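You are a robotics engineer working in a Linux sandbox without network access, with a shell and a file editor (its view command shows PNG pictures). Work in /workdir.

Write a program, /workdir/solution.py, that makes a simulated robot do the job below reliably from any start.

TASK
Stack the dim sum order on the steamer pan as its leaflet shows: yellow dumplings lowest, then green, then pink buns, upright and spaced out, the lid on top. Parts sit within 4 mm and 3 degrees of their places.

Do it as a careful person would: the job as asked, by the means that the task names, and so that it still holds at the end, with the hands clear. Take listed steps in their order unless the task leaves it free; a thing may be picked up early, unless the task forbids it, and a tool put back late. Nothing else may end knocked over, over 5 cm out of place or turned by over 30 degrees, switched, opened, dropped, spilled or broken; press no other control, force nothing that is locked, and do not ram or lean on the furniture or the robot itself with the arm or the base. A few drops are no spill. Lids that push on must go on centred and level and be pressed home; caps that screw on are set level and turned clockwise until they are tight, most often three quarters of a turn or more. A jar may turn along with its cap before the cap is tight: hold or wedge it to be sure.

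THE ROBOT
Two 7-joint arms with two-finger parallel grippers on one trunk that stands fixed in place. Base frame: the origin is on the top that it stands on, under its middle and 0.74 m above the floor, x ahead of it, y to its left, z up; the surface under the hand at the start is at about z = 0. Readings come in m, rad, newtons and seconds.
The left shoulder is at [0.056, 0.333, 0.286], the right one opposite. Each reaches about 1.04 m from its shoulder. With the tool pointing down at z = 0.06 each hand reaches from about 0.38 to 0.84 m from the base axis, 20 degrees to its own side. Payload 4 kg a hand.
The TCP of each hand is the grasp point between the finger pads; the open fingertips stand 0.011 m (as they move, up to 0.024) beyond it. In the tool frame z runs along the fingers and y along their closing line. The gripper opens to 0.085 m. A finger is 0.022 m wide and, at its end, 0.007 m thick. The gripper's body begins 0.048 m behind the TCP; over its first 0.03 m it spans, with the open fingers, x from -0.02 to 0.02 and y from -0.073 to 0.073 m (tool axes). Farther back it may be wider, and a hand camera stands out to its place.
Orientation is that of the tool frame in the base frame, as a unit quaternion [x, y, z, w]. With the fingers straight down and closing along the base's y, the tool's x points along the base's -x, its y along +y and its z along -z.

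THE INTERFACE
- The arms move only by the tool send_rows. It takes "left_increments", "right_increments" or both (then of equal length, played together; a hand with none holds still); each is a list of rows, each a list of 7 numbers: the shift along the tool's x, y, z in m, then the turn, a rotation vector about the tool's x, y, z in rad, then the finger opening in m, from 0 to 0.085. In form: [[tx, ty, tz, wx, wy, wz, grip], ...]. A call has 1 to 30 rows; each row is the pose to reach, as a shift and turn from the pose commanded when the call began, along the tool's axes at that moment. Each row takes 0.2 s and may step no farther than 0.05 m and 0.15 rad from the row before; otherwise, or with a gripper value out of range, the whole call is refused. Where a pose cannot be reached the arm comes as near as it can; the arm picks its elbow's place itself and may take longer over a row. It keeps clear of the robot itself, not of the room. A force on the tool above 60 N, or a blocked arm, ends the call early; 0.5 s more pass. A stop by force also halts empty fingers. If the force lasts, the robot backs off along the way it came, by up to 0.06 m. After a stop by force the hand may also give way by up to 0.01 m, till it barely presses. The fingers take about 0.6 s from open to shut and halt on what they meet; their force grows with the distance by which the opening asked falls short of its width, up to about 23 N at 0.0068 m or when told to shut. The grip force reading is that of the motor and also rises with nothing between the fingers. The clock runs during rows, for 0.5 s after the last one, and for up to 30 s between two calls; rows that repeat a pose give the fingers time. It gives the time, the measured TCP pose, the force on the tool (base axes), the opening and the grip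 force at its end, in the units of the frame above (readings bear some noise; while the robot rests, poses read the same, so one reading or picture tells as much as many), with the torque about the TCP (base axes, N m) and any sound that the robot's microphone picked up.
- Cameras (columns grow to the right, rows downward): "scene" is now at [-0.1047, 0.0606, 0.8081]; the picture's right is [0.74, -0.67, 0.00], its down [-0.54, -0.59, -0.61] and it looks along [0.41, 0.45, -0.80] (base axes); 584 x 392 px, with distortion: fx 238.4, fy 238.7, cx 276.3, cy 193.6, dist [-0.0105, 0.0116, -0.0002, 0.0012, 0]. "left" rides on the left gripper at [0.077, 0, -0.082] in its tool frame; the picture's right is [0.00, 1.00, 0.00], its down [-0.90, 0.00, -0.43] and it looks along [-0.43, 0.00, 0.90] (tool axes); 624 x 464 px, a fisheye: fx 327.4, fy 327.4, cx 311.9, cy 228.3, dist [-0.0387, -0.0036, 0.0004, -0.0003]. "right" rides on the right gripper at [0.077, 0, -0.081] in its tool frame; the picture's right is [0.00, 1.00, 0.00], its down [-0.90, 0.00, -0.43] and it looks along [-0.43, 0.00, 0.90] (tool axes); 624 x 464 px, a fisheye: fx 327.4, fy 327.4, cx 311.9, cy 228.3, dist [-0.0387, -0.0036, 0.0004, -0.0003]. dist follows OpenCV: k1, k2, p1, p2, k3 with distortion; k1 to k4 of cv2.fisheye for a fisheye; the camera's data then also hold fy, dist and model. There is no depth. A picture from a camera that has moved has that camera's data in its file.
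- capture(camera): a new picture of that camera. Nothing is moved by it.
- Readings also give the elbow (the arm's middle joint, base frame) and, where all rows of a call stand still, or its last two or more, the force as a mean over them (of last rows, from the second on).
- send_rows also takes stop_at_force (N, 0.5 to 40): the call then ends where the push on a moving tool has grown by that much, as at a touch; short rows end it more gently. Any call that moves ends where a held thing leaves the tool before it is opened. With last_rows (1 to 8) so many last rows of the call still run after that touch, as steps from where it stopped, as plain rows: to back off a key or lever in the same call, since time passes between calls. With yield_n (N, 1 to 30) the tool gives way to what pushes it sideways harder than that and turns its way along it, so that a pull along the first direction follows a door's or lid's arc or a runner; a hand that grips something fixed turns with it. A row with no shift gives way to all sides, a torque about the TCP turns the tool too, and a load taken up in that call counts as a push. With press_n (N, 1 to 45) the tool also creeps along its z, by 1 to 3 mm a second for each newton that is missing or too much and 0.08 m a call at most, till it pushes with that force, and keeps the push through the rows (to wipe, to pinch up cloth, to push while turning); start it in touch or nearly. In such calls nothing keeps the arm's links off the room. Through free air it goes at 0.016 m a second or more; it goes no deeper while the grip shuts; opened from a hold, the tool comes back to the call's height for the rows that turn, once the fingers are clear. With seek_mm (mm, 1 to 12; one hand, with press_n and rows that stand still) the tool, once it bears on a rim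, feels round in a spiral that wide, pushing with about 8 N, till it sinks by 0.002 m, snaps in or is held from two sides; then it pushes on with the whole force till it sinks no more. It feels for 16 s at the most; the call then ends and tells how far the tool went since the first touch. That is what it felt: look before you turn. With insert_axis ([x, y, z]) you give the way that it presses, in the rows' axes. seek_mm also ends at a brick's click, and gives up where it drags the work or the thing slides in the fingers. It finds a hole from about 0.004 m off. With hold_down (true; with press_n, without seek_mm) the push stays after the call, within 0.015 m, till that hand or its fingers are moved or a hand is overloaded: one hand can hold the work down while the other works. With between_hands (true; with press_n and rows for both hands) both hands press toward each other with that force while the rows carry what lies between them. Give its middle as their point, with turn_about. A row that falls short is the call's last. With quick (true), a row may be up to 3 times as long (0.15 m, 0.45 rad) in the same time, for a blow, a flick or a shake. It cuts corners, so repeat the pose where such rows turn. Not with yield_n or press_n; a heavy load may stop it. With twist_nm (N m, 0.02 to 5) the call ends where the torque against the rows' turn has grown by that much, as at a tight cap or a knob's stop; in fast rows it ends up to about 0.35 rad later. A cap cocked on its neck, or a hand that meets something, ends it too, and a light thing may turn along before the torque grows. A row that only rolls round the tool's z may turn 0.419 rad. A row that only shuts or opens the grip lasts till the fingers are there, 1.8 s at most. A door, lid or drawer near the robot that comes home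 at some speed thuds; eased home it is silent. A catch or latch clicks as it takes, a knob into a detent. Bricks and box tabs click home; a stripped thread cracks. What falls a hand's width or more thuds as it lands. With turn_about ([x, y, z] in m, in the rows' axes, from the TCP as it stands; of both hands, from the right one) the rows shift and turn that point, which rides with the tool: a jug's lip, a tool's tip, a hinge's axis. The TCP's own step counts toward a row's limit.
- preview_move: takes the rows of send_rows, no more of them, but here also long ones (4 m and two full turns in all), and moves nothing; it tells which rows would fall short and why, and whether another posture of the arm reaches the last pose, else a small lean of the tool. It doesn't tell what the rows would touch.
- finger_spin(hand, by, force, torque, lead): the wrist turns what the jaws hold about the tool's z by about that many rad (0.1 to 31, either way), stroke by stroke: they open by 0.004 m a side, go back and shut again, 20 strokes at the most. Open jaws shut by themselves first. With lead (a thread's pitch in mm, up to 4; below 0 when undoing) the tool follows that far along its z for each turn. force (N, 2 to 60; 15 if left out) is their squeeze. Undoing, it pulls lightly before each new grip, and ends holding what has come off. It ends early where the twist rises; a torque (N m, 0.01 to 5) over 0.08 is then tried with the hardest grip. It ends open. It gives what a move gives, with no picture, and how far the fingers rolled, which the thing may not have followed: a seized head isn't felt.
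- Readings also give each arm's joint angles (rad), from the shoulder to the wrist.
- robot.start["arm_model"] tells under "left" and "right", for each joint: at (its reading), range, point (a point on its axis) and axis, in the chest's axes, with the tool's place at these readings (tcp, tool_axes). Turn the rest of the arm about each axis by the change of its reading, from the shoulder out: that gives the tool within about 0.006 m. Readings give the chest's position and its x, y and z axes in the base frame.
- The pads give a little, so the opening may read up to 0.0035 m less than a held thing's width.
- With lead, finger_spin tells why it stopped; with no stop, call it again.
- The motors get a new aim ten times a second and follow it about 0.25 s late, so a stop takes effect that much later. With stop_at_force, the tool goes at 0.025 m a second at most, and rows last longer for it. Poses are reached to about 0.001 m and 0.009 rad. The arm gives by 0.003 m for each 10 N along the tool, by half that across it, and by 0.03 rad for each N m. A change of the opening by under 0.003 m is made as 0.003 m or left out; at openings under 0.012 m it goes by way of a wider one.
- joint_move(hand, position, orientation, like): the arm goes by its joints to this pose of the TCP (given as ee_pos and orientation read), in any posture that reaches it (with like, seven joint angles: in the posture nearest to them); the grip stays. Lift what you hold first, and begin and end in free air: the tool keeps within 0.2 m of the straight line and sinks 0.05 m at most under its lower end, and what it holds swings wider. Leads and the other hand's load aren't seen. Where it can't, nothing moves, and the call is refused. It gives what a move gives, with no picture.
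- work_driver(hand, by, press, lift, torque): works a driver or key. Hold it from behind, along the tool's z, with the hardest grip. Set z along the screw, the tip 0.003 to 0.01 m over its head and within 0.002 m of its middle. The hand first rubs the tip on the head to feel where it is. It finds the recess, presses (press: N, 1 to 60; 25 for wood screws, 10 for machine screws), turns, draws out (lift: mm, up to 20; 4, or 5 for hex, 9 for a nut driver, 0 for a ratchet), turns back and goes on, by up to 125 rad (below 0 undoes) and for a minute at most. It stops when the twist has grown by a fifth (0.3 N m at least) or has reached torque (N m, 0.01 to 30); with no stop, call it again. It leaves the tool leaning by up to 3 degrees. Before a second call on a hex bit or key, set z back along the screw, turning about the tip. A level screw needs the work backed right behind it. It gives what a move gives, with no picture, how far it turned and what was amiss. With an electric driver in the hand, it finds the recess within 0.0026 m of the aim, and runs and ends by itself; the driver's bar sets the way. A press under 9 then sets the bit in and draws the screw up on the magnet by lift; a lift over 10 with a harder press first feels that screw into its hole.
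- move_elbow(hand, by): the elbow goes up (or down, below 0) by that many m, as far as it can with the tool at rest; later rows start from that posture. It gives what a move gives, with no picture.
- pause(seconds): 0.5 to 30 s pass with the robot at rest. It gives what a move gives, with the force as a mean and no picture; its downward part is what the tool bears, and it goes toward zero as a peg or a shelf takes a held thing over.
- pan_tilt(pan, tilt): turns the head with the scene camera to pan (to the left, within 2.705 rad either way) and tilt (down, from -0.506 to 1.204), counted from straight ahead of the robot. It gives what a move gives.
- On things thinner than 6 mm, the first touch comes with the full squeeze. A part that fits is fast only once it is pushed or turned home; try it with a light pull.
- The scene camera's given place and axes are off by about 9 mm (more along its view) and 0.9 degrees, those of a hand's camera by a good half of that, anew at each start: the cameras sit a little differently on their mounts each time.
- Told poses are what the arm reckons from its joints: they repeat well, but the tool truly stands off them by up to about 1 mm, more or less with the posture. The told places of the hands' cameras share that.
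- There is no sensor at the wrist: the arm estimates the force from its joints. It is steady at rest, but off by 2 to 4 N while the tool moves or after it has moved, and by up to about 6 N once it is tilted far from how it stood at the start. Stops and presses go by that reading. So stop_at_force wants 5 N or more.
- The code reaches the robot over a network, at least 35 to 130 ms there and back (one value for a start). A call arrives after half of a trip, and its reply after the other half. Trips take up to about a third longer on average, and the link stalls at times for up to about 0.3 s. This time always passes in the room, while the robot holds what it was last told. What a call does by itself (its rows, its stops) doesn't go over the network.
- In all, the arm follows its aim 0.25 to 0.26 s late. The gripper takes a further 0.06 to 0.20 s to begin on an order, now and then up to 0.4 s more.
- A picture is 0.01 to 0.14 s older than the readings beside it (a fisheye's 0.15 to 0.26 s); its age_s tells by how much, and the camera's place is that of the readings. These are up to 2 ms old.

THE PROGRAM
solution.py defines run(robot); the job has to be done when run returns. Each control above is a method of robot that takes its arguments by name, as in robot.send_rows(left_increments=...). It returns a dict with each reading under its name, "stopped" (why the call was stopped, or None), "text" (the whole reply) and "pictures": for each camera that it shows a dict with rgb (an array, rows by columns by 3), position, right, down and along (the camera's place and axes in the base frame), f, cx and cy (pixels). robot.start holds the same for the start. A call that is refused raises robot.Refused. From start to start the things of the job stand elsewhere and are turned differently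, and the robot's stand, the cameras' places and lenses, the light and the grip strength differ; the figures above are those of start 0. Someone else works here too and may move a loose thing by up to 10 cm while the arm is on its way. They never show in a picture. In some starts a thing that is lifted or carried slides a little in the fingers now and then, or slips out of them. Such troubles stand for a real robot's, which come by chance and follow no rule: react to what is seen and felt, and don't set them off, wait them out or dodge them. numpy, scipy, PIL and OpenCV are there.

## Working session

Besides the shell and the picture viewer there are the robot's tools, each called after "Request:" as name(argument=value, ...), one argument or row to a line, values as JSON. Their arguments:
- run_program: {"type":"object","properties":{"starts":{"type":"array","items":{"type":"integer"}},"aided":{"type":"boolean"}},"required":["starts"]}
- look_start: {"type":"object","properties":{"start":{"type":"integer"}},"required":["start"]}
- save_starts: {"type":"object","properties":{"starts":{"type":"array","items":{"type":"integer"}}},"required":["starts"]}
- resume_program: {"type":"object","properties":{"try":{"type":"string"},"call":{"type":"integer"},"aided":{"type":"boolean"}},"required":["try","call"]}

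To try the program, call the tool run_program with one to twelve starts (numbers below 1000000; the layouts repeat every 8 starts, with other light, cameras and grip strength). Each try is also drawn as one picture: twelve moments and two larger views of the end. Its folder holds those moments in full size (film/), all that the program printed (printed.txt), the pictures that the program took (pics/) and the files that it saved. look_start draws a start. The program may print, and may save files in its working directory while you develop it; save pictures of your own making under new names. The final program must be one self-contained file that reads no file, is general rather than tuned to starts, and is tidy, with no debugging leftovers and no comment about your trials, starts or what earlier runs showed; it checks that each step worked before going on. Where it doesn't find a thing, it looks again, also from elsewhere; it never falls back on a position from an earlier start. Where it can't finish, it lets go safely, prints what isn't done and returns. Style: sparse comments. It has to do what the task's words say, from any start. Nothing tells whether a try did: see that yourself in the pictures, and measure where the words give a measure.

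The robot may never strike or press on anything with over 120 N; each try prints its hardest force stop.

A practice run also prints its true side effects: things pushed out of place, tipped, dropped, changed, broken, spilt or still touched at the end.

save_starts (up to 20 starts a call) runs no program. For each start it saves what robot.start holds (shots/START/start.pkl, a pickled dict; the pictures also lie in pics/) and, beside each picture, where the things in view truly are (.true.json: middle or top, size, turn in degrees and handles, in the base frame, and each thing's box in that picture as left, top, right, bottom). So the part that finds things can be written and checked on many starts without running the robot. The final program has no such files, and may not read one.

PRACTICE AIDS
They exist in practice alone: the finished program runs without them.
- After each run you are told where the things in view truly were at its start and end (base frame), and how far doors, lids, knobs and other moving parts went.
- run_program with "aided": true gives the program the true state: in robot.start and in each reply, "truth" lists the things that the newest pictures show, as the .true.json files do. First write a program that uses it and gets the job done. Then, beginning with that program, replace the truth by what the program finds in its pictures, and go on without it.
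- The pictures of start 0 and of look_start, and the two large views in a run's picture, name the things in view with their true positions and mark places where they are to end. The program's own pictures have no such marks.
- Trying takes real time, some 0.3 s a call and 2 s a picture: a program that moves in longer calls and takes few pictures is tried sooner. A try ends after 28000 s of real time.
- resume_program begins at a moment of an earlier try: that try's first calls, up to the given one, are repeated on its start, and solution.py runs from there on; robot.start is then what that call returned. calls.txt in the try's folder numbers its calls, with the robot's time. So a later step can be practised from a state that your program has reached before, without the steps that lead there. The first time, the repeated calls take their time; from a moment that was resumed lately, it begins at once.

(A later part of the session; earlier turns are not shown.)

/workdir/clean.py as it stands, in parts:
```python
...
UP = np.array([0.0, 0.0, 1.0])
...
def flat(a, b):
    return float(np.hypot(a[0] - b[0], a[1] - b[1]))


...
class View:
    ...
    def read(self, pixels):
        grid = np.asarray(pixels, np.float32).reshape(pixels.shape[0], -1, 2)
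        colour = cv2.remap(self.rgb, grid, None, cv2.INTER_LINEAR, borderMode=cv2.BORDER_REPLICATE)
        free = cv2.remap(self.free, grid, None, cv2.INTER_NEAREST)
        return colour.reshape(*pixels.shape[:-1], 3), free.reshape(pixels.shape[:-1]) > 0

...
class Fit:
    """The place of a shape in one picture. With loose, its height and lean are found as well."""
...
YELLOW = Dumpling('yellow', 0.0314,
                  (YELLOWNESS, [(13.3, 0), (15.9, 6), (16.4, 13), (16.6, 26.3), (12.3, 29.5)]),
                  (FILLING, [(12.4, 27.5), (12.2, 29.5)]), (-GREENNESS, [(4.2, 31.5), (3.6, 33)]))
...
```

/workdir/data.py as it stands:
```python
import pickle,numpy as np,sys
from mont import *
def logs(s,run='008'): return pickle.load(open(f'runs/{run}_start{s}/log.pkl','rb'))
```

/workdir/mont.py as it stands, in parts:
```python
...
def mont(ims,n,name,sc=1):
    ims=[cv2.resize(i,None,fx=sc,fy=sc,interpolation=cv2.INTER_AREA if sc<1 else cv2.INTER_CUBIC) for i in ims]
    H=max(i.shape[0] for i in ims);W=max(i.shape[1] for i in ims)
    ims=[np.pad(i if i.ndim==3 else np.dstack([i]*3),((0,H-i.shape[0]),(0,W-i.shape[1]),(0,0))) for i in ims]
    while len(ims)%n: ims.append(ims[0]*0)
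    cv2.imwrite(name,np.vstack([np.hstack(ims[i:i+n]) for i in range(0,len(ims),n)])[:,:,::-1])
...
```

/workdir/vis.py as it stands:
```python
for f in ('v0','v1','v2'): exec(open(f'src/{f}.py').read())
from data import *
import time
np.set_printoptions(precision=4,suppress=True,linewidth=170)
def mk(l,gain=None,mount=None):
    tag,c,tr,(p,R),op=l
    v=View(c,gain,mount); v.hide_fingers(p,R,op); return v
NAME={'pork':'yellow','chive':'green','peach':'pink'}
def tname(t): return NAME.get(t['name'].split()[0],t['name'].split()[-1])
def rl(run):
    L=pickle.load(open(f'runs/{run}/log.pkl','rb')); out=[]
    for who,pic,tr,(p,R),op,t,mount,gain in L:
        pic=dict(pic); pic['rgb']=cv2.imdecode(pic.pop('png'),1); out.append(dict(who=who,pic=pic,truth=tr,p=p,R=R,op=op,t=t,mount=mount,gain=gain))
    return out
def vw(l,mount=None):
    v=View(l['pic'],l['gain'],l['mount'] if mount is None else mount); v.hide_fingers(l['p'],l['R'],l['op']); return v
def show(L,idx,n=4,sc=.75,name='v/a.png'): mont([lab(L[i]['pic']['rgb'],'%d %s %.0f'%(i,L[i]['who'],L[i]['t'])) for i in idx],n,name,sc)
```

Request:
run_program(
  starts=[8,10,36,38,39,41,42,43],
  aided=true,
)

```text
start 8: the program ran to its end; ended at 240 s after 175 calls; force stops 0; side effects: none; picture: runs/012_start8/film.png
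truly, at the start (base frame, m): dim sum basket middle [0.548, 0.223, 0.04], turned 82.0 degrees; pork dumpling middle [0.657, 0.729, 0.03], turned 82.0 degrees; pork dumpling middle [0.606, 0.811, 0.03], turned 132.0 degrees; pork dumpling middle [0.544, 0.82, 0.03], turned -178.0 degrees; pork dumpling middle [0.411, 0.764, 0.03], turned -128.0 degrees; dim sum basket middle [0.375, 0.238, 0.04], turned 82.0 degrees; chive dumpling middle [0.667, 0.803, 0.032], turned 82.0 degrees; chive dumpling middle [0.534, 0.747, 0.032], turned 132.0 degrees; chive dumpling middle [0.421, 0.837, 0.032], turned -178.0 degrees; dim sum basket middle [0.399, 0.411, 0.04], turned 82.0 degrees; peach bun middle [0.595, 0.738, 0.034], turned 82.0 degrees; peach bun middle [0.472, 0.755, 0.034], turned 132.0 degrees; peach bun middle [0.483, 0.828, 0.034], turned -178.0 degrees; dim sum lid middle [0.424, 0.614, 0.042], turned 82.0 degrees; staff t-shirt middle [0.261, 0.004, 0.044], its own corners (two of the hem, then the upper outer ends) [[0.356, -0.001, 0.004], [0.248, -0.014, 0.002], [0.359, 0.121, 0.012], [0.322, -0.065, 0.001]], the middle of its top edge [0.156, 0.051, 0.005], 12% lying open; dim sum leaflet middle [0.221, 0.59, 0.133], turned 82.0 degrees
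truly, at the end (base frame, m): dim sum basket middle [0.548, 0.223, 0.04], turned 82.0 degrees; pork dumpling middle [0.54, 0.529, 0.071], turned -180.0 degrees; pork dumpling middle [0.582, 0.474, 0.071], turned 63.0 degrees; pork dumpling middle [0.533, 0.48, 0.071], turned 176.0 degrees; pork dumpling middle [0.589, 0.522, 0.071], turned -128.0 degrees; dim sum basket middle [0.375, 0.238, 0.04], turned 82.0 degrees; chive dumpling middle [0.667, 0.803, 0.032], turned 82.0 degrees; chive dumpling middle [0.534, 0.747, 0.032], turned 132.0 degrees; chive dumpling middle [0.421, 0.837, 0.032], turned -178.0 degrees; dim sum basket middle [0.56, 0.5, 0.073], turned 83.0 degrees; peach bun middle [0.595, 0.738, 0.034], turned 82.0 degrees; peach bun middle [0.472, 0.755, 0.034], turned 132.0 degrees; peach bun middle [0.483, 0.828, 0.034], turned -178.0 degrees; dim sum lid middle [0.424, 0.614, 0.042], turned 82.0 degrees; steamer pan middle [0.56, 0.5, 0.032], turned 82.0 degrees; dim sum board middle [0.5, 0.508, 0.006], turned 82.0 degrees
Not done: the yellow dumplings and all above them (not found: yellow).
end t 240.3 calls 124 pics 48 elbow 0.102

start 10: the program ran to its end; ended at 242 s after 173 calls; force stops 0; side effects: dimsum pork3 broken; picture: runs/012_start10/film.png
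truly, at the start (base frame, m): dim sum basket middle [0.581, 0.152, 0.04], turned 78.0 degrees; pork dumpling middle [0.725, 0.649, 0.03], turned 78.0 degrees; pork dumpling middle [0.68, 0.734, 0.03], turned 128.0 degrees; pork dumpling middle [0.619, 0.747, 0.03], turned 178.0 degrees; pork dumpling middle [0.482, 0.701, 0.03], turned -132.0 degrees; dim sum basket middle [0.409, 0.179, 0.04], turned 78.0 degrees; chive dumpling middle [0.74, 0.721, 0.032], turned 78.0 degrees; chive dumpling middle [0.604, 0.675, 0.032], turned 128.0 degrees; chive dumpling middle [0.498, 0.773, 0.032], turned 178.0 degrees; dim sum basket middle [0.445, 0.35, 0.04], turned 78.0 degrees; peach bun middle [0.664, 0.662, 0.034], turned 78.0 degrees; peach bun middle [0.543, 0.688, 0.034], turned 128.0 degrees; peach bun middle [0.558, 0.76, 0.034], turned 178.0 degrees; dim sum lid middle [0.485, 0.551, 0.042], turned 78.0 degrees; folded staff t-shirt middle [0.388, -0.334, 0.029], turned 79.0 degrees; folded staff t-shirt middle [0.395, -0.329, 0.01], turned 77.0 degrees
truly, at the end (base frame, m): dim sum basket middle [0.581, 0.152, 0.04], turned 78.0 degrees; pork dumpling middle [0.593, 0.456, 0.071], turned -176.0 degrees; pork dumpling middle [0.63, 0.399, 0.071], turned 43.0 degrees; pork dumpling middle [0.575, 0.412, 0.072], turned -144.0 degrees; pork dumpling middle [0.639, 0.445, 0.071], turned -140.0 degrees; dim sum basket middle [0.409, 0.179, 0.04], turned 78.0 degrees; chive dumpling middle [0.74, 0.721, 0.032], turned 78.0 degrees; chive dumpling middle [0.604, 0.675, 0.032], turned 128.0 degrees; chive dumpling middle [0.498, 0.773, 0.032], turned 178.0 degrees; dim sum basket middle [0.612, 0.427, 0.073], turned 78.0 degrees; peach bun middle [0.664, 0.662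, 0.034], turned 78.0 degrees; peach bun middle [0.543, 0.688, 0.034], turned 128.0 degrees; peach bun middle [0.558, 0.76, 0.034], turned 178.0 degrees; dim sum lid middle [0.485, 0.551, 0.042], turned 78.0 degrees; steamer pan middle [0.612, 0.427, 0.032], turned 78.0 degrees; dim sum board middle [0.553, 0.439, 0.006], turned 78.0 degrees
Not done: the yellow dumplings and all above them (not found: yellow).
end t 242.3 calls 122 pics 47 elbow 0.126

start 36: the program ran to its end; ended at 445 s after 338 calls; force stops 0; side effects: none; picture: runs/012_start36/film.png
truly, at the start (base frame, m): dim sum basket middle [0.572, 0.184, 0.04], turned 78.0 degrees; pork dumpling middle [0.716, 0.681, 0.03], turned 78.0 degrees; pork dumpling middle [0.671, 0.766, 0.03], turned 128.0 degrees; pork dumpling middle [0.611, 0.779, 0.03], turned 178.0 degrees; pork dumpling middle [0.474, 0.733, 0.03], turned -132.0 degrees; dim sum basket middle [0.4, 0.211, 0.04], turned 78.0 degrees; chive dumpling middle [0.732, 0.753, 0.032], turned 78.0 degrees; chive dumpling middle [0.595, 0.707, 0.032], turned 128.0 degrees; chive dumpling middle [0.489, 0.805, 0.032], turned 178.0 degrees; dim sum basket middle [0.436, 0.382, 0.04], turned 78.0 degrees; peach bun middle [0.656, 0.694, 0.034], turned 78.0 degrees; peach bun middle [0.534, 0.72, 0.034], turned 128.0 degrees; peach bun middle [0.55, 0.792, 0.034], turned 178.0 degrees; dim sum lid middle [0.476, 0.583, 0.042], turned 78.0 degrees; dim sum leaflet middle [0.259, 0.617, 0.133], turned 72.0 degrees; staff t-shirt middle [0.27, -0.015, 0.044], its own corners (two of the hem, then the upper outer ends) [[0.364, -0.026, 0.004], [0.255, -0.031, 0.002], [0.375, 0.095, 0.012], [0.325, -0.088, 0.001]],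 the middle of its top edge [0.168, 0.04, 0.005], 12% lying open
truly, at the end (base frame, m): dim sum basket middle [0.603, 0.458, 0.122], turned 77.0 degrees; dim sum basket middle [0.604, 0.459, 0.171], turned 78.0 degrees; dim sum basket middle [0.604, 0.457, 0.073], turned 79.0 degrees; dim sum lid middle [0.604, 0.46, 0.222], turned 78.0 degrees; steamer pan middle [0.603, 0.458, 0.032], turned 78.0 degrees; dim sum board middle [0.544, 0.471, 0.006], turned 78.0 degrees
The order is stacked.
end t 444.9 calls 257 pics 77 elbow 0.103

start 38: the program ran to its end; ended at 450 s after 339 calls; force stops 0; side effects: none; picture: runs/012_start38/film.png
truly, at the start (base frame, m): dim sum basket middle [0.6, 0.128, 0.04], turned 81.0 degrees; pork dumpling middle [0.717, 0.632, 0.03], turned 81.0 degrees; pork dumpling middle [0.668, 0.715, 0.03], turned 131.0 degrees; pork dumpling middle [0.606, 0.725, 0.03], turned -179.0 degrees; pork dumpling middle [0.472, 0.671, 0.03], turned -129.0 degrees; dim sum basket middle [0.426, 0.146, 0.04], turned 81.0 degrees; chive dumpling middle [0.729, 0.705, 0.032], turned 81.0 degrees; chive dumpling middle [0.595, 0.652, 0.032], turned 131.0 degrees; chive dumpling middle [0.484, 0.744, 0.032], turned -179.0 degrees; dim sum basket middle [0.454, 0.319, 0.04], turned 81.0 degrees; peach bun middle [0.656, 0.642, 0.034], turned 81.0 degrees; peach bun middle [0.533, 0.661, 0.034], turned 131.0 degrees; peach bun middle [0.545, 0.734, 0.034], turned -179.0 degrees; dim sum lid middle [0.483, 0.522, 0.042], turned 81.0 degrees; folded staff t-shirt middle [0.433, -0.367, 0.029], turned 82.0 degrees; folded staff t-shirt middle [0.439, -0.362, 0.01], turned 80.0 degrees
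truly, at the end (base frame, m): dim sum basket middle [0.616, 0.404, 0.122], turned 81.0 degrees; dim sum basket middle [0.616, 0.405, 0.171], turned 81.0 degrees; dim sum basket middle [0.617, 0.404, 0.073], turned 81.0 degrees; dim sum lid middle [0.615, 0.404, 0.222], turned 81.0 degrees; steamer pan middle [0.616, 0.404, 0.032], turned 81.0 degrees; dim sum board middle [0.557, 0.414, 0.006], turned 81.0 degrees; dim sum leaflet middle [0.244, 0.366, 0.133], turned 85.0 degrees
The order is stacked.
end t 450.2 calls 261 pics 75 elbow 0.107

start 39: the program ran to its end; ended at 26 s after 10 calls; force stops 0; side effects: none; picture: runs/012_start39/film.png
truly, at the start (base frame, m): dim sum basket middle [0.269, -0.226, 0.04], turned 35.0 degrees; pork dumpling middle [0.713, 0.04, 0.03], turned 35.0 degrees; pork dumpling middle [0.738, 0.133, 0.03], turned 85.0 degrees; pork dumpling middle [0.703, 0.184, 0.03], turned 135.0 degrees; pork dumpling middle [0.571, 0.243, 0.03], turned -175.0 degrees; dim sum basket middle [0.161, -0.089, 0.04], turned 35.0 degrees; chive dumpling middle [0.774, 0.082, 0.032], turned 35.0 degrees; chive dumpling middle [0.642, 0.141, 0.032], turned 85.0 degrees; chive dumpling middle [0.632, 0.285, 0.032], turned 135.0 degrees; dim sum basket middle [0.304, 0.011, 0.04], turned 35.0 degrees; peach bun middle [0.677, 0.09, 0.034], turned 35.0 degrees; peach bun middle [0.606, 0.192, 0.034], turned 85.0 degrees; peach bun middle [0.667, 0.234, 0.034], turned 135.0 degrees; dim sum lid middle [0.471, 0.131, 0.042], turned 35.0 degrees; dim sum leaflet middle [0.338, 0.308, 0.133], turned 37.0 degrees; steamer pan middle [0.479, -0.046, 0.032], turned 35.0 degrees
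truly, at the end (base frame, m): dim sum basket middle [0.269, -0.226, 0.04], turned 35.0 degrees; pork dumpling middle [0.713, 0.04, 0.03], turned 35.0 degrees; pork dumpling middle [0.738, 0.133, 0.03], turned 85.0 degrees; pork dumpling middle [0.703, 0.184, 0.03], turned 135.0 degrees; pork dumpling middle [0.571, 0.243, 0.03], turned -175.0 degrees; dim sum basket middle [0.161, -0.089, 0.04], turned 35.0 degrees; chive dumpling middle [0.774, 0.082, 0.032], turned 35.0 degrees; chive dumpling middle [0.642, 0.141, 0.032], turned 85.0 degrees; chive dumpling middle [0.632, 0.285, 0.032], turned 135.0 degrees; dim sum basket middle [0.304, 0.011, 0.04], turned 35.0 degrees; peach bun middle [0.677, 0.09, 0.034], turned 35.0 degrees; peach bun middle [0.606, 0.192, 0.034], turned 85.0 degrees; peach bun middle [0.667, 0.234, 0.034], turned 135.0 degrees; dim sum lid middle [0.471, 0.131, 0.042], turned 35.0 degrees; steamer pan middle [0.479, -0.046, 0.032], turned 35.0 degrees; dim sum board middle [0.444, 0.003, 0.006], turned 35.0 degrees
Not done: the whole order (the left hand cannot reach [0.428 0.023 0.358]).
end t 25.5 calls 9 pics 0 elbow 0.247

start 41: the program ran to its end; ended at 558 s after 415 calls; force stops 0; side effects: none; picture: runs/012_start41/film.png
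truly, at the start (base frame, m): dim sum basket middle [0.23, -0.228, 0.04], turned 33.0 degrees; pork dumpling middle [0.681, 0.025, 0.03], turned 33.0 degrees; pork dumpling middle [0.708, 0.118, 0.03], turned 83.0 degrees; pork dumpling middle [0.674, 0.169, 0.03], turned 133.0 degrees; pork dumpling middle [0.544, 0.232, 0.03], turned -177.0 degrees; dim sum basket middle [0.125, -0.088, 0.04], turned 33.0 degrees; chive dumpling middle [0.742, 0.066, 0.032], turned 33.0 degrees; chive dumpling middle [0.612, 0.129, 0.032], turned 83.0 degrees; chive dumpling middle [0.606, 0.273, 0.032], turned 133.0 degrees; dim sum basket middle [0.271, 0.008, 0.04], turned 33.0 degrees; peach bun middle [0.646, 0.077, 0.034], turned 33.0 degrees; peach bun middle [0.578, 0.18, 0.034], turned 83.0 degrees; peach bun middle [0.64, 0.221, 0.034], turned 133.0 degrees; dim sum lid middle [0.441, 0.123, 0.042], turned 33.0 degrees; dim sum leaflet middle [0.338, 0.31, 0.133], turned 37.0 degrees; dim sum board middle [0.411, -0.004, 0.006], turned 33.0 degrees
truly, at the end (base frame, m): dim sum basket middle [0.445, -0.054, 0.122], turned 33.0 degrees; dim sum basket middle [0.445, -0.054, 0.171], turned 34.0 degrees; dim sum basket middle [0.446, -0.053, 0.073], turned 33.0 degrees; dim sum lid middle [0.444, -0.053, 0.222], turned 33.0 degrees; steamer pan middle [0.444, -0.054, 0.032], turned 33.0 degrees; dim sum board middle [0.411, -0.004, 0.006], turned 33.0 degrees
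The order is stacked.
end t 558.3 calls 319 pics 94 elbow 0.078

start 42: the simulator could not run this start; take another

start 43: the program ran to its end; ended at 462 s after 350 calls; force stops 0; side effects: none; picture: runs/012_start43/film.png
truly, at the start (base frame, m): dim sum basket middle [0.574, 0.185, 0.04], turned 80.0 degrees; pork dumpling middle [0.702, 0.686, 0.03], turned 80.0 degrees; pork dumpling middle [0.655, 0.77, 0.03], turned 130.0 degrees; pork dumpling middle [0.594, 0.781, 0.03], turned 180.0 degrees; pork dumpling middle [0.458, 0.731, 0.03], turned -130.0 degrees; dim sum basket middle [0.401, 0.207, 0.04], turned 80.0 degrees; chive dumpling middle [0.716, 0.759, 0.032], turned 80.0 degrees; chive dumpling middle [0.58, 0.709, 0.032], turned 130.0 degrees; chive dumpling middle [0.472, 0.803, 0.032], turned 180.0 degrees; dim sum basket middle [0.432, 0.379, 0.04], turned 80.0 degrees; peach bun middle [0.641, 0.697, 0.034], turned 80.0 degrees; peach bun middle [0.519, 0.72, 0.034], turned 130.0 degrees; peach bun middle [0.533, 0.792, 0.034], turned 180.0 degrees; dim sum lid middle [0.466, 0.581, 0.042], turned 80.0 degrees; staff t-shirt middle [0.278, -0.023, 0.044], its own corners (two of the hem, then the upper outer ends) [[0.372, -0.031, 0.004], [0.264, -0.04, 0.002], [0.38, 0.09, 0.012], [0.336, -0.094, 0.001]], the middle of its top edge [0.175, 0.029, 0.005], 12% lying open; dim sum leaflet middle [0.248, 0.59, 0.133], turned 79.0 degrees
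truly, at the end (base frame, m): dim sum basket middle [0.596, 0.462, 0.122], turned 78.0 degrees; dim sum basket middle [0.595, 0.463, 0.171], turned 81.0 degrees; dim sum basket middle [0.596, 0.461, 0.073], turned 80.0 degrees; dim sum lid middle [0.595, 0.462, 0.222], turned 80.0 degrees; steamer pan middle [0.596, 0.461, 0.032], turned 80.0 degrees; dim sum board middle [0.537, 0.471, 0.006], turned 80.0 degrees
The order is stacked.
end t 462.0 calls 263 pics 82 elbow 0.131
```

```bash
cd /workdir && for s in 8 10 36 38 39 41 43; do echo "== $s"; cut -c1-230 runs/012_start$s/notes.txt; done
```

```text
== 8
  28.6 mount left [-3.0, -1.2, -12.0, -5.4, -4.8, 1.0] 13
  36.4 survey dir 82.0 pan [560.9, 500.7, 52.0] 14 pics 6
  63.9 STACKED basket [-0.4, -0.2, 49.0] 1.1 true-est [-0.3, -0.3, -0.0] yaw 83.0 tilt 0
== 10
  35.2 mount left [2.4, -7.9, 0.3, 8.6, 5.0, 5.0] 15
  35.2 survey dir 77.9 pan [611.4, 426.5, 52.0] 14 pics 5
  63.7 touch True [0.8, 0.3, 6.7] [-1.2, -1.6, 0.6]
  68.2 STACKED basket [-0.3, 0.8, 49.0] 0.0 true-est [0.9, -0.2, -0.0] yaw 78.0 tilt 0
 148.1 STOP stopped in row 6 (left hand): the held thing left the tool; the comman rows 6 grip 29.4 29.6
== 36
  29.6 mount left [4.9, 1.4, -8.0, 3.8, 2.6, -5.8] 12
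  44.8 survey dir 77.7 pan [602.4, 455.9, 52.0] 14 pics 7
  73.3 STACKED basket [0.5, -1.0, 49.0] 0.9 true-est [-0.3, -0.4, -0.0] yaw 79.0 tilt 0
 181.6 filled yellow [0.7, 1.4, 1.6, 1.0] ['[-0.3, 0.5, -0.0]', '[-1.0, -0.1, -0.0]', '[0.6, -0.8, -0.0]', '[-0.7, -0.2, -0.0]']
 207.0 STACKED basket [0.2, -0.3, 98.0] -1.1 true-est [-0.8, -0.1, -0.0] yaw 77.0 tilt 0
 290.0 filled green [0.2, 0.8, 0.6] ['[0.3, 0.1, 0.5]', '[-0.7, 0.1, 0.5]', '[-0.3, 0.1, 0.5]']
 316.7 STACKED basket [0.6, -0.1, 147.0] 0.5 true-est [0.2, 0.4, 0.0] yaw 78.0 tilt 0
 411.4 filled pink [0.6, 1.9, 0.2] ['[-1.0, 0.2, 0.5]', '[1.0, -0.8, 0.5]', '[-0.6, 0.2, 0.5]']
 443.4 STACKED lid [0.2, 0.2, 160.5] 0.4 true-est [0.6, 1.4, -0.0] yaw 78.0 tilt 0
== 38
  33.9 mount left [-0.8, -6.3, -0.3, -6.7, -1.1, -1.7] 15
  33.9 survey dir 80.9 pan [616.2, 404.3, 52.0] 14 pics 5
  66.3 STACKED basket [1.0, 0.1, 49.0] -0.5 true-est [-0.2, -0.4, -0.0] yaw 81.0 tilt 0
 148.4 STOP stopped in row 5 (left hand): the held thing left the tool; the comman rows 5 grip 29.4 29.7
 181.6 filled yellow [0.5, 0.5, 0.9, 1.0] ['[0.1, -0.5, -0.0]', '[-1.2, -0.6, -0.0]', '[-1.1, 0.0, -0.0]', '[-0.8, 0.1, -0.0]']
 194.9   loose basket ([-1.1, -1.8, -2.9], [-0.4, 1.8], 82.2, 's0.93') true-est [-0.3, 1.5, 3.4] yaw 81.0 tilt 0
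 207.7 STACKED basket [-0.4, 1.0, 98.0] -1.3 true-est [-1.0, -0.6, -0.0] yaw 80.0 tilt 0
 295.2 filled green [0.7, 1.6, 0.4] ['[-0.8, 0.5, 0.5]', '[-0.9, 1.0, 0.5]', '[-0.3, 0.3, 0.5]']
 322.9 STACKED basket [0.2, 0.7, 147.0] -0.2 true-est [-0.2, -0.5, 0.0] yaw 81.0 tilt 0
 418.3 filled pink [0.4, 0.8, 0.7] ['[-0.1, -0.1, 0.5]', '[-0.3, 0.3, 0.5]', '[-0.6, -0.3, 0.5]']
 436.1   loose lid ([1.5, -0.6, -10.9], [-2.6, -1.0], 80.9, 's1.00') true-est [-0.5, 0.1, 1.1] yaw 81.0 tilt 3
 448.6 STACKED lid [-0.4, -1.2, 160.5] -0.2 true-est [-0.3, 1.0, -0.0] yaw 81.0 tilt 0
== 39
  20.5 elbow left [247.0, 57.0] dt 2.1 shift [-0.1, 0.3, 0.2] [2.15, -0.17, 1.76, 1.68, 0.17, 1.43, 2.72]
  23.2 SHORT left hand out of reach, approached as far as the arm can: row 8 (row 8: joint 1 at its end (1 is at the shoulder); short by 0.012 m and 0.017 rad)
  24.0 SHORT left hand out of reach, approached as far as the arm can: row 1 (row 1: joint 1 at its end (1 is at the shoulder); short by 0.021 m and 0.035 rad)
  24.8 SHORT left hand out of reach, approached as far as the arm can: row 1 (row 1: joint 1 at its end (1 is at the shoulder); short by 0.02 m and 0.035 rad)
  25.5 SHORT left hand out of reach, approached as far as the arm can: row 1 (row 1: joint 1 at its end (1 is at the shoulder); short by 0.019 m and 0.035 rad)
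== 41
  27.2 mount left [5.0, -0.6, -3.4, 2.7, 0.6, -7.0] 14
  44.3 survey dir 33.3 pan [442.5, -53.4, 52.0] 14 pics 8
  85.1   loose basket ([-0.5, 2.7, -3.2], [1.5, -1.4], 32.9, 's0.92') true-est [2.2, -1.2, 3.2] yaw 32.0 tilt 0
 101.2 STACKED basket [1.9, 1.1, 49.0] -0.7 true-est [1.1, -0.5, -0.0] yaw 33.0 tilt 0
 169.1    holds True true-est [1.2, 1.0, -2.6] yaw 133.0 tilt 0 op -1.3
 215.4 filled yellow [1.2, 0.3, 0.1, 1.1] ['[0.9, 0.5, -0.0]', '[1.4, 0.1, -0.0]', '[1.8, -0.3, -0.0]', '[1.3, 1.0, -0.0]']
 229.6   loose basket ([-0.8, -0.7, -3.3], [1.1, 1.1], 35.6, 's0.93') true-est [1.9, 1.3, 2.4] yaw 34.0 tilt 0
 270.1 STACKED basket [0.9, 0.1, 98.0] -0.1 true-est [0.9, -0.4, -0.0] yaw 33.0 tilt 0
 361.6 filled green [0.4, 1.0, 0.7] ['[0.6, -0.2, 0.5]', '[1.1, 1.1, 0.5]', '[1.5, -0.6, 0.5]']
 389.1 STACKED basket [-0.1, -0.1, 147.0] 0.1 true-est [2.2, -0.4, 0.0] yaw 34.0 tilt 0
 403.3 STOP stopped in row 3 (left hand): the held thing left the tool; the comman rows 7 grip 38.9 34.4
 404.9    holds False true-est [0.9, 0.3, -48.6] yaw 34.0 tilt 0 op -1.7
 404.9 pink missed from [646.0, 77.0, 16.0] tilt 0.20 sq 0.002 
 478.4 STOP stopped in row 6 (left hand): the held thing left the tool; the comman rows 7 grip 37.9 37.6
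 479.2    holds False true-est [-7.6, -0.3, -49.3] yaw 71.0 tilt 0 op -3.3
 479.2 pink missed from [577.0, 180.0, 16.0] tilt 0.01 sq 0.003 
 480.8 pink moved from [577.0, 180.0, 16.0] tilt 0.00 sq 0.004 
 509.8 filled pink [0.7, 0.9, 0.6] ['[1.5, -0.4, 0.5]', '[1.0, -0.1, 0.5]', '[1.4, -0.8, 0.5]']
 536.2 touch True [0.1, -0.4, 9.1] [-1.9, 0.8, 3.0]
 541.1   loose lid ([1.3, 0.8, -7.2], [0.3, 0.1], 33.3, 's1.00') true-est [0.7, -0.3, 0.8] yaw 33.0 tilt 0
 556.6 STACKED lid [-0.5, -0.6, 160.5] -0.2 true-est [0.8, 0.7, -0.0] yaw 33.0 tilt 0
== 43
  27.0 elbow left [131.0, 55.0] dt 1.7 shift [0.2, -0.5, 0.4] [-0.48, 0.77, -0.33, 1.34, 0.26, 1.08, 1.69]
  27.0 mount left [2.2, 1.3, -8.9, -8.1, 8.0, -7.6] 15
  27.0 survey dir 79.5 pan [596.2, 461.0, 52.0] 14 pics 5
  80.7 STACKED basket [0.1, 0.0, 49.0] -0.1 true-est [-0.5, -0.0, -0.0] yaw 80.0 tilt 0
  98.1 STOP stopped in row 6 (left hand): the held thing left the tool; the comman rows 15 grip 29.4 29.5
 148.7 STOP stopped in row 7 (left hand): the held thing left the tool; the comman rows 7 grip 29.4 29.5
 193.4 filled yellow [0.2, 0.7, 0.4, 0.2] ['[-0.4, -0.7, -0.0]', '[-0.5, -1.0, -0.0]', '[0.8, -0.2, -0.0]', '[-0.1, 0.1, -0.0]']
 206.7   loose basket ([0.1, -2.3, -3.2], [-0.6, 2.5], 81.6, 's0.93') true-est [0.6, 1.7, 3.7] yaw 80.0 tilt 0
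 219.1 STACKED basket [-0.5, 1.5, 98.0] -1.1 true-est [0.9, -0.8, -0.0] yaw 78.0 tilt 0
 306.0 filled green [0.5, 1.0, 1.0] ['[0.1, -0.3, 0.5]', '[-0.1, 0.3, 0.5]', '[-0.9, 0.9, 0.5]']
 329.1 touch True [-0.4, 0.3, 5.5] [-0.8, -1.9, 2.5]
 333.6 STACKED basket [-0.8, 1.6, 147.0] 1.1 true-est [-0.3, -0.0, 0.0] yaw 81.0 tilt 0
 402.9    holds False true-est [0.2, 0.2, -50.0] yaw 129.0 tilt 0 op -0.6
 402.9 pink missed from [519.0, 720.0, 16.0] tilt 0.00 sq 0.002 
 421.3 STOP stopped in row 5 (left hand): the held thing left the tool; the comman rows 5 grip 37.9 36.4
 426.5 filled pink [0.2, 0.9, 0.9] ['[0.2, -0.1, 0.5]', '[0.0, -1.6, 0.5]', '[1.2, 0.0, 0.5]']
 460.5 STACKED lid [-0.5, 0.1, 160.5] 0.1 true-est [-0.2, 0.5, -0.0] yaw 80.0 tilt 0
```

```bash
cd /workdir && cat > t12.py <<'E'
exec(open('vis.py').read())
import sys
L=rl('012_start8'); print([(i,l['who'].split('/')[0],round(l['t'])) for i,l in enumerate(L)])
idx=[i for i,l in enumerate(L) if l['who'].startswith('look/look_at_stack')]
print(idx)
L2=rl('012_start10'); idx2=[i for i,l in enumerate(L2) if l['who'].startswith('look/look_at_stack')]
mont([lab(L[i]['pic']['rgb'],str(i)) for i in idx[:4]]+[lab(L2[i]['pic']['rgb'],str(i)) for i in idx2[:4]],4,'v/a.png',.75)
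E
python3 t12.py
```

```text
[(0, 'look', 14), (1, 'look', 17), (2, 'look', 21), (3, 'look', 24), (4, 'look', 29), (5, 'look', 36), (6, 'look', 41), (7, 'pick_part', 43), (8, 'pick_part', 48), (9, 'carry_part', 52), (10, 'look', 64), (11, 'move_dumpling', 68), (12, 'move_dumpling', 69), (13, 'move_dumpling', 77), (14, 'move_dumpling', 82), (15, 'look', 92), (16, 'move_dumpling', 97), (17, 'move_dumpling', 98), (18, 'move_dumpling', 109), (19, 'move_dumpling', 115), (20, 'look', 125), (21, 'move_dumpling', 129), (22, 'move_dumpling', 131), (23, 'move_dumpling', 139), (24, 'move_dumpling', 144), (25, 'look', 153), (26, 'move_dumpling', 159), (27, 'move_dumpling', 160), (28, 'move_dumpling', 168), (29, 'move_dumpling', 173), (30, 'look', 181), (31, 'look', 184), (32, 'look', 187), (33, 'look', 192), (34, 'look', 195), (35, 'look', 198), (36, 'look', 201), (37, 'look', 205), (38, 'look', 207), (39, 'look', 211), (40, 'look', 214), (41, 'look', 218), (42, 'look', 221), (43, 'look', 224), (44, 'look', 227), (45, 'look', 231), (46, 'look', 234), (47, 'look', 239)]
[15, 20, 25, 30]
```

View /workdir/v/a.png

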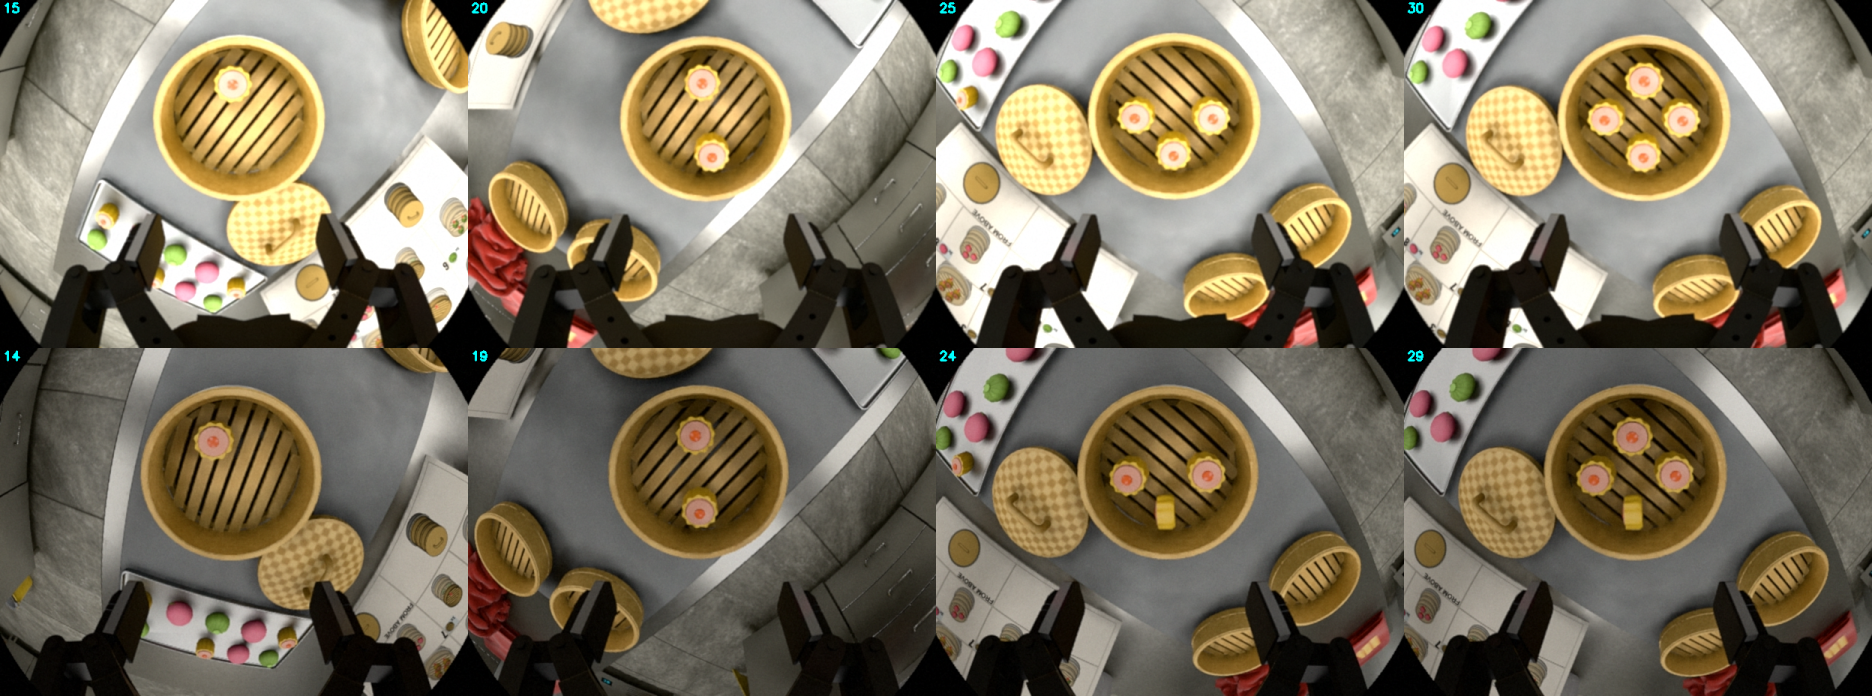

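```bash
cd /workdir && cat > t12.py <<'E'
exec(open('vis.py').read())
L=rl('012_start8')
for i in (15,20,25,30):
    l=L[i]; v=vw(l)
    for t in l['truth']:
        if tname(t)=='yellow' and t['centre'][2]>.05:
            p=np.array(t['centre'])-UP*t['size'][2]/2
            f=Fit(v,YELLOW,p,(0.005,0.003,0.0015)); print(i,p,'vis %.2f sup %.2f marks %.2f'%(f.visible,f.support,f.marks),(f.centre-p)*1e3, t['size'])
L2=rl('012_start10')
for i in range(20,25): 
    l=L2[i]; print(i,l['who'],l['t'],l['p'],l['op'],np.arccos(-l['R'][2,2]),[(np.round(t['centre'],4).tolist(),t['yaw'],t['tilt'],t['size']) for t in l['truth'] if tname(t)=='yellow' and flat(t['centre'],l['p'])<.1])
show(L2,[20,21,22,23,24],3,1)
E
python3 t12.py; grep -n "" runs/012_start10/calls.txt | sed -n 88,112p | cut -c1-200
```

```text
15 [0.582 0.474 0.057] vis 1.00 sup 0.69 marks 0.97 [0.233  1.3924 0.    ] [0.033, 0.031, 0.028]
20 [0.54  0.529 0.057] vis 1.00 sup 0.84 marks 0.94 [-0.1024 -0.8439  0.    ] [0.033, 0.031, 0.028]
20 [0.582 0.474 0.057] vis 1.00 sup 0.66 marks 0.88 [-0.372  -0.7576  0.    ] [0.033, 0.031, 0.028]
25 [0.54  0.529 0.057] vis 1.00 sup 0.78 marks 0.94 [-0.6463  0.6052  0.    ] [0.033, 0.031, 0.028]
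25 [0.582 0.474 0.057] vis 1.00 sup 0.69 marks 0.88 [-0.8148  0.8717  0.    ] [0.033, 0.031, 0.028]
25 [0.533 0.48  0.057] vis 1.00 sup 0.68 marks 0.90 [-0.919   0.6194  0.    ] [0.033, 0.031, 0.028]
30 [0.54  0.529 0.057] vis 1.00 sup 0.78 marks 0.94 [-0.2731 -0.7519  0.    ] [0.033, 0.031, 0.028]
30 [0.582 0.474 0.057] vis 1.00 sup 0.66 marks 0.78 [-0.2518 -0.5607  0.    ] [0.033, 0.031, 0.028]
30 [0.533 0.48  0.057] vis 1.00 sup 0.64 marks 0.84 [-0.4187 -1.0836  0.    ] [0.033, 0.031, 0.028]
30 [0.589 0.522 0.057] vis 1.00 sup 0.52 marks 0.63 [-0.8351 -0.1516  0.    ] [0.033, 0.031, 0.028]
20 move_dumpling/new 133.4 [0.6172 0.748  0.1039] 0.0433 0.09875103019029748 [([0.619, 0.747, 0.03], 178.0, 0, [0.033, 0.031, 0.028])]
21 move_dumpling/new 134.9 [0.6149 0.7445 0.0747] 0.0433 0.10342013557144931 [([0.619, 0.747, 0.03], 178.0, 0, [0.033, 0.031, 0.028])]
22 move_dumpling/new 140.8 [0.6181 0.7466 0.0941] 0.03 0.09753480065158439 [([0.62, 0.748, 0.08], 177.0, 0, [0.033, 0.031, 0.028])]
23 move_dumpling/new 145.8 [0.5799 0.4079 0.1538] 0.03 0.09508783776939596 [([0.593, 0.456, 0.071], -176.0, 0, [0.033, 0.031, 0.028]), ([0.63, 0.399, 0.071], 43.0, 0, [0.033, 0.031, 0.028]), ([0.582, 0.409, 0.14], 177.0, 0, [0.033, 0.031, 0.028])]
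24 look/look_at_stack 158.7 [0.5853 0.4125 0.2094] 0.0853 0.008484225154016698 [([0.593, 0.456, 0.071], -176.0, 0, [0.033, 0.031, 0.028]), ([0.63, 0.399, 0.071], 43.0, 0, [0.033, 0.031, 0.028]), ([0.575, 0.412, 0.072], -144.0, 93, [0.033, 0.031, 0.028])]
88:88 128.2 s send_rows
89:89 128.2 s capture
90:90 131.9 s send_rows
91:91 132.6 s send_rows
92:92 133.4 s send_rows
93:93 133.4 s capture
94:94 134.9 s send_rows
95:95 135.0 s capture
96:96 136.6 s send_rows
97:97 137.7 s send_rows
98:98 138.9 s send_rows
99:99 140.8 s send_rows
100:100 140.9 s capture
101:101 142.2 s send_rows
102:102 145.8 s send_rows
103:103 145.9 s capture
104:104 148.1 s send_rows
105:105 148.9 s send_rows
106:106 149.6 s send_rows
107:107 150.4 s send_rows
108:108 151.9 s send_rows
109:109 153.5 s send_rows
110:110 154.2 s send_rows
111:111 155.4 s send_rows
112:112 157.3 s send_rows
```

View /workdir/v/a.png

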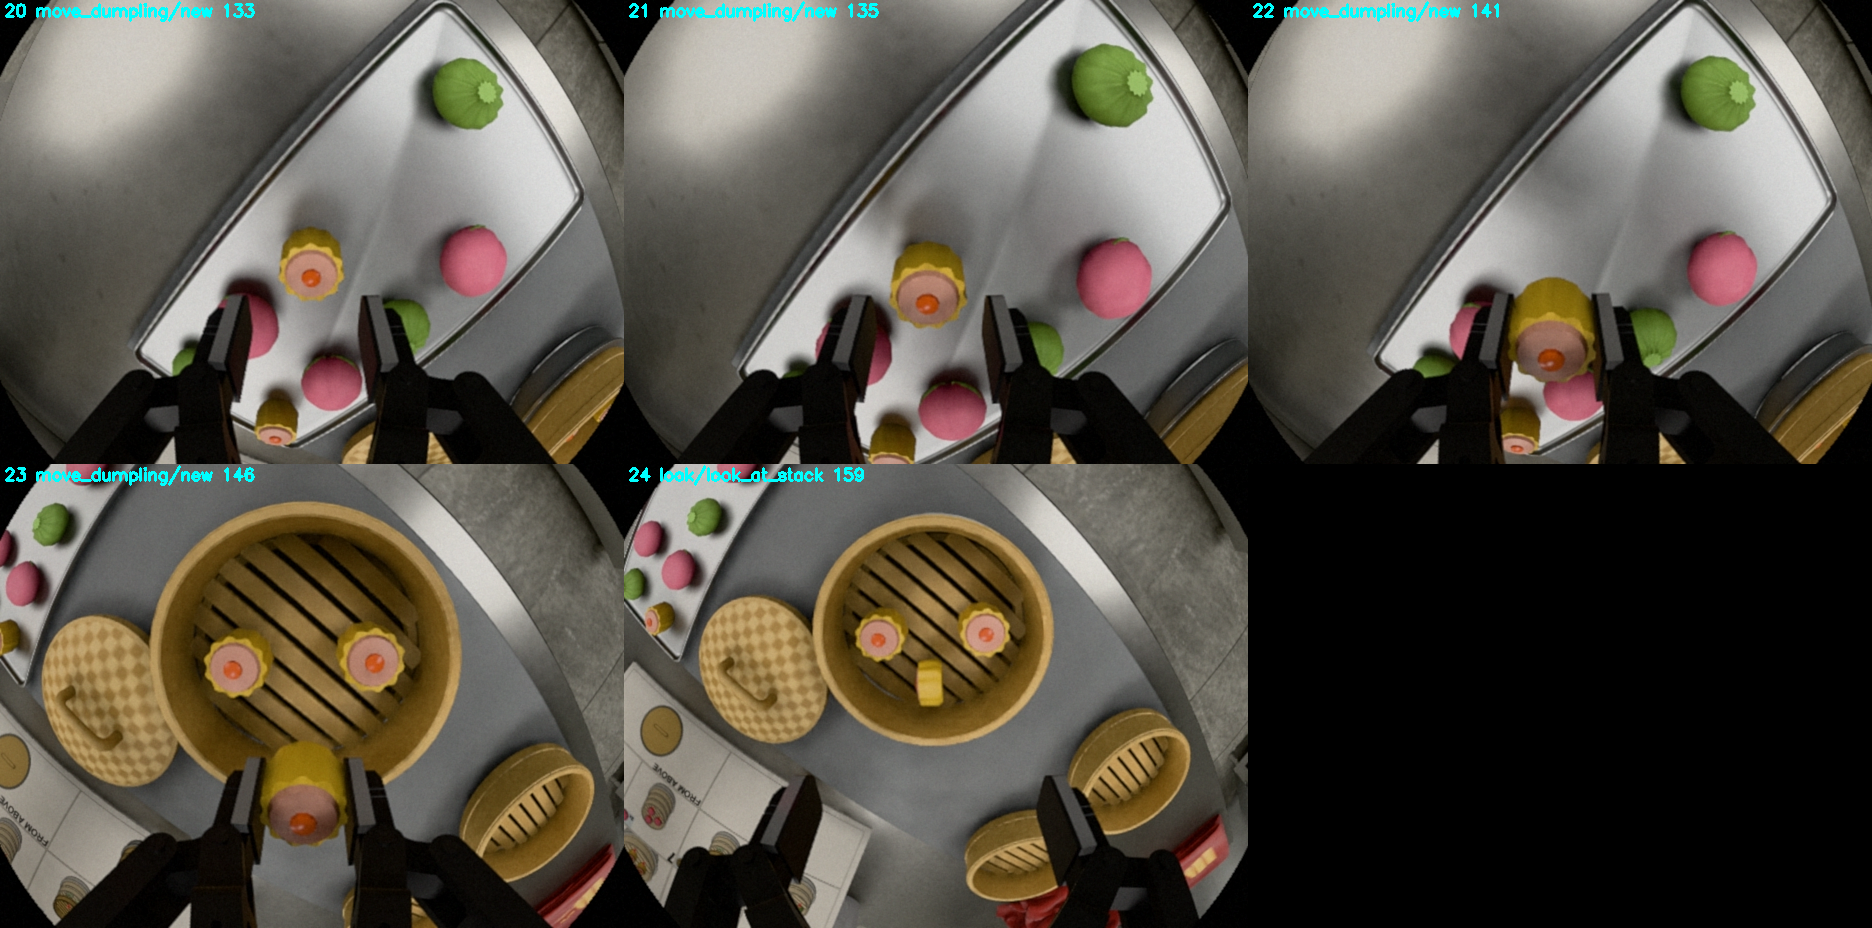

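```bash
cd /workdir && ls runs | tr '\n' ' '; ls *.py | tr '\n' ' '; for d in runs/00[3-9]* runs/010*; do echo "== $d $(wc -l < $d/printed.txt)"; done
```

```text
002_start1 003_start1 004_start1 005_start3 006_start3 008_start10 008_start33 008_start8 009_start10 010_start10 010_start18 010_start22 010_start26 010_start34 010_start8 011_start10 011_start33 011_start8 012_start10 012_start36 012_start38 012_start39 012_start41 012_start43 012_start8 cam.py clean.py data.py e1.py e2.py e3.py e4.py e5.py e6.py e7.py lib0.py lib1.py mont.py solution.py t1.py t10.py t11.py t12.py t2.py t3.py t4.py t5.py t6.py t7.py t8.py t9.py vis.py == runs/003_start1 5
== runs/004_start1 13
== runs/005_start3 51
== runs/006_start3 44
== runs/008_start10 69
== runs/008_start33 61
== runs/008_start8 62
== runs/009_start10 43
== runs/010_start10 9
== runs/010_start18 8
== runs/010_start22 10
== runs/010_start26 10
== runs/010_start34 8
== runs/010_start8 8
```

```bash
cd /workdir && cat > t12.py <<'E'
exec(open('vis.py').read())
W={'yellow':.0314,'green':.0371,'pink':.0409}
for r in ['011_start8','011_start10','011_start33']+['012_start%d'%s for s in (8,10,36,38,41,43)]:
    L=rl(r); o=[]
    for l in L:
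        if l['who'].startswith('move_dumpling') and l['op']<.0425:
            ts=[t for t in l['truth'] if tname(t) in W]
            if not ts: continue
            t=min(ts,key=lambda t:flat(t['centre'],l['p'])+abs(t['centre'][2]-l['p'][2])*.2)
            o.append('%s%.1f'%(tname(t)[0],(l['op']-W[tname(t)])*1e3))
    print(r,' '.join(o))
E
python3 t12.py
```

```text
011_start8 y-2.6 y-2.6 y-1.4 y-1.4 y-1.4 y-1.4 y-2.2 y-2.2
011_start10 y-1.4 y-1.4 y-1.4 y-1.4 y-2.2 y-2.2 y-2.2 y-2.2 g-1.4 g-1.4 g-1.4 g-1.4 g-2.2 g-2.2 p-1.2 p-1.2 p-1.2 p-1.2 p-1.2 p-1.2
011_start33 y-2.1 y-2.1 y-2.1 y-2.6 y-2.6 y-2.6 y-2.6 y-2.6 y-2.6 g-1.6 g-1.6 g-1.1 g-1.1 g-1.6 g-1.6 p-1.3 p-1.3 p-1.8 p-1.8 p-1.8 p-1.8
012_start8 y-2.6 y-2.6 y-1.4 y-1.4 y-1.4 y-1.4 y-1.4 y-1.4
012_start10 y-2.2 y-2.2 y-1.0 y-1.4 y-1.4 y-1.4 y-1.4 y-1.4
012_start36 y-1.4 y-1.4 y-1.9 y-1.9 y-3.3 y-3.3 y-3.1 y-3.1 g-1.6 g-1.6 g-1.6 g-1.6 g-1.6 g-1.6 p-2.5 p-2.5 p-1.3 p-1.3 p-3.0 p-3.0
012_start38 y-1.7 y-1.7 y-1.5 y-1.5 y-1.7 y-1.7 y-1.7 y-1.7 g-2.3 g-2.3 g-2.3 g-2.3 g-2.3 g-2.3 p-2.2 p-2.2 p-2.2 p-2.2 p-2.2 p-2.2
012_start41 y-1.3 y-1.3 y-1.0 y-1.0 y-1.3 y-1.3 y-1.0 y-1.0 g-0.7 g-0.7 g-1.1 g-1.1 g-1.1 g-1.1 p-1.7 p-1.7 p-1.7 p-2.0 p-2.0 p-3.3 p-2.9 p-2.9
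012_start43 y-1.5 y-1.9 y-1.5 y-1.5 y-1.9 y-1.9 y-1.5 y-1.5 g-1.1 g-1.1 g-1.1 g-1.1 g-1.5 g-1.5 p-3.8 p-3.8 p-4.2 p-4.2 p-0.6 p-4.2 p-4.2
```

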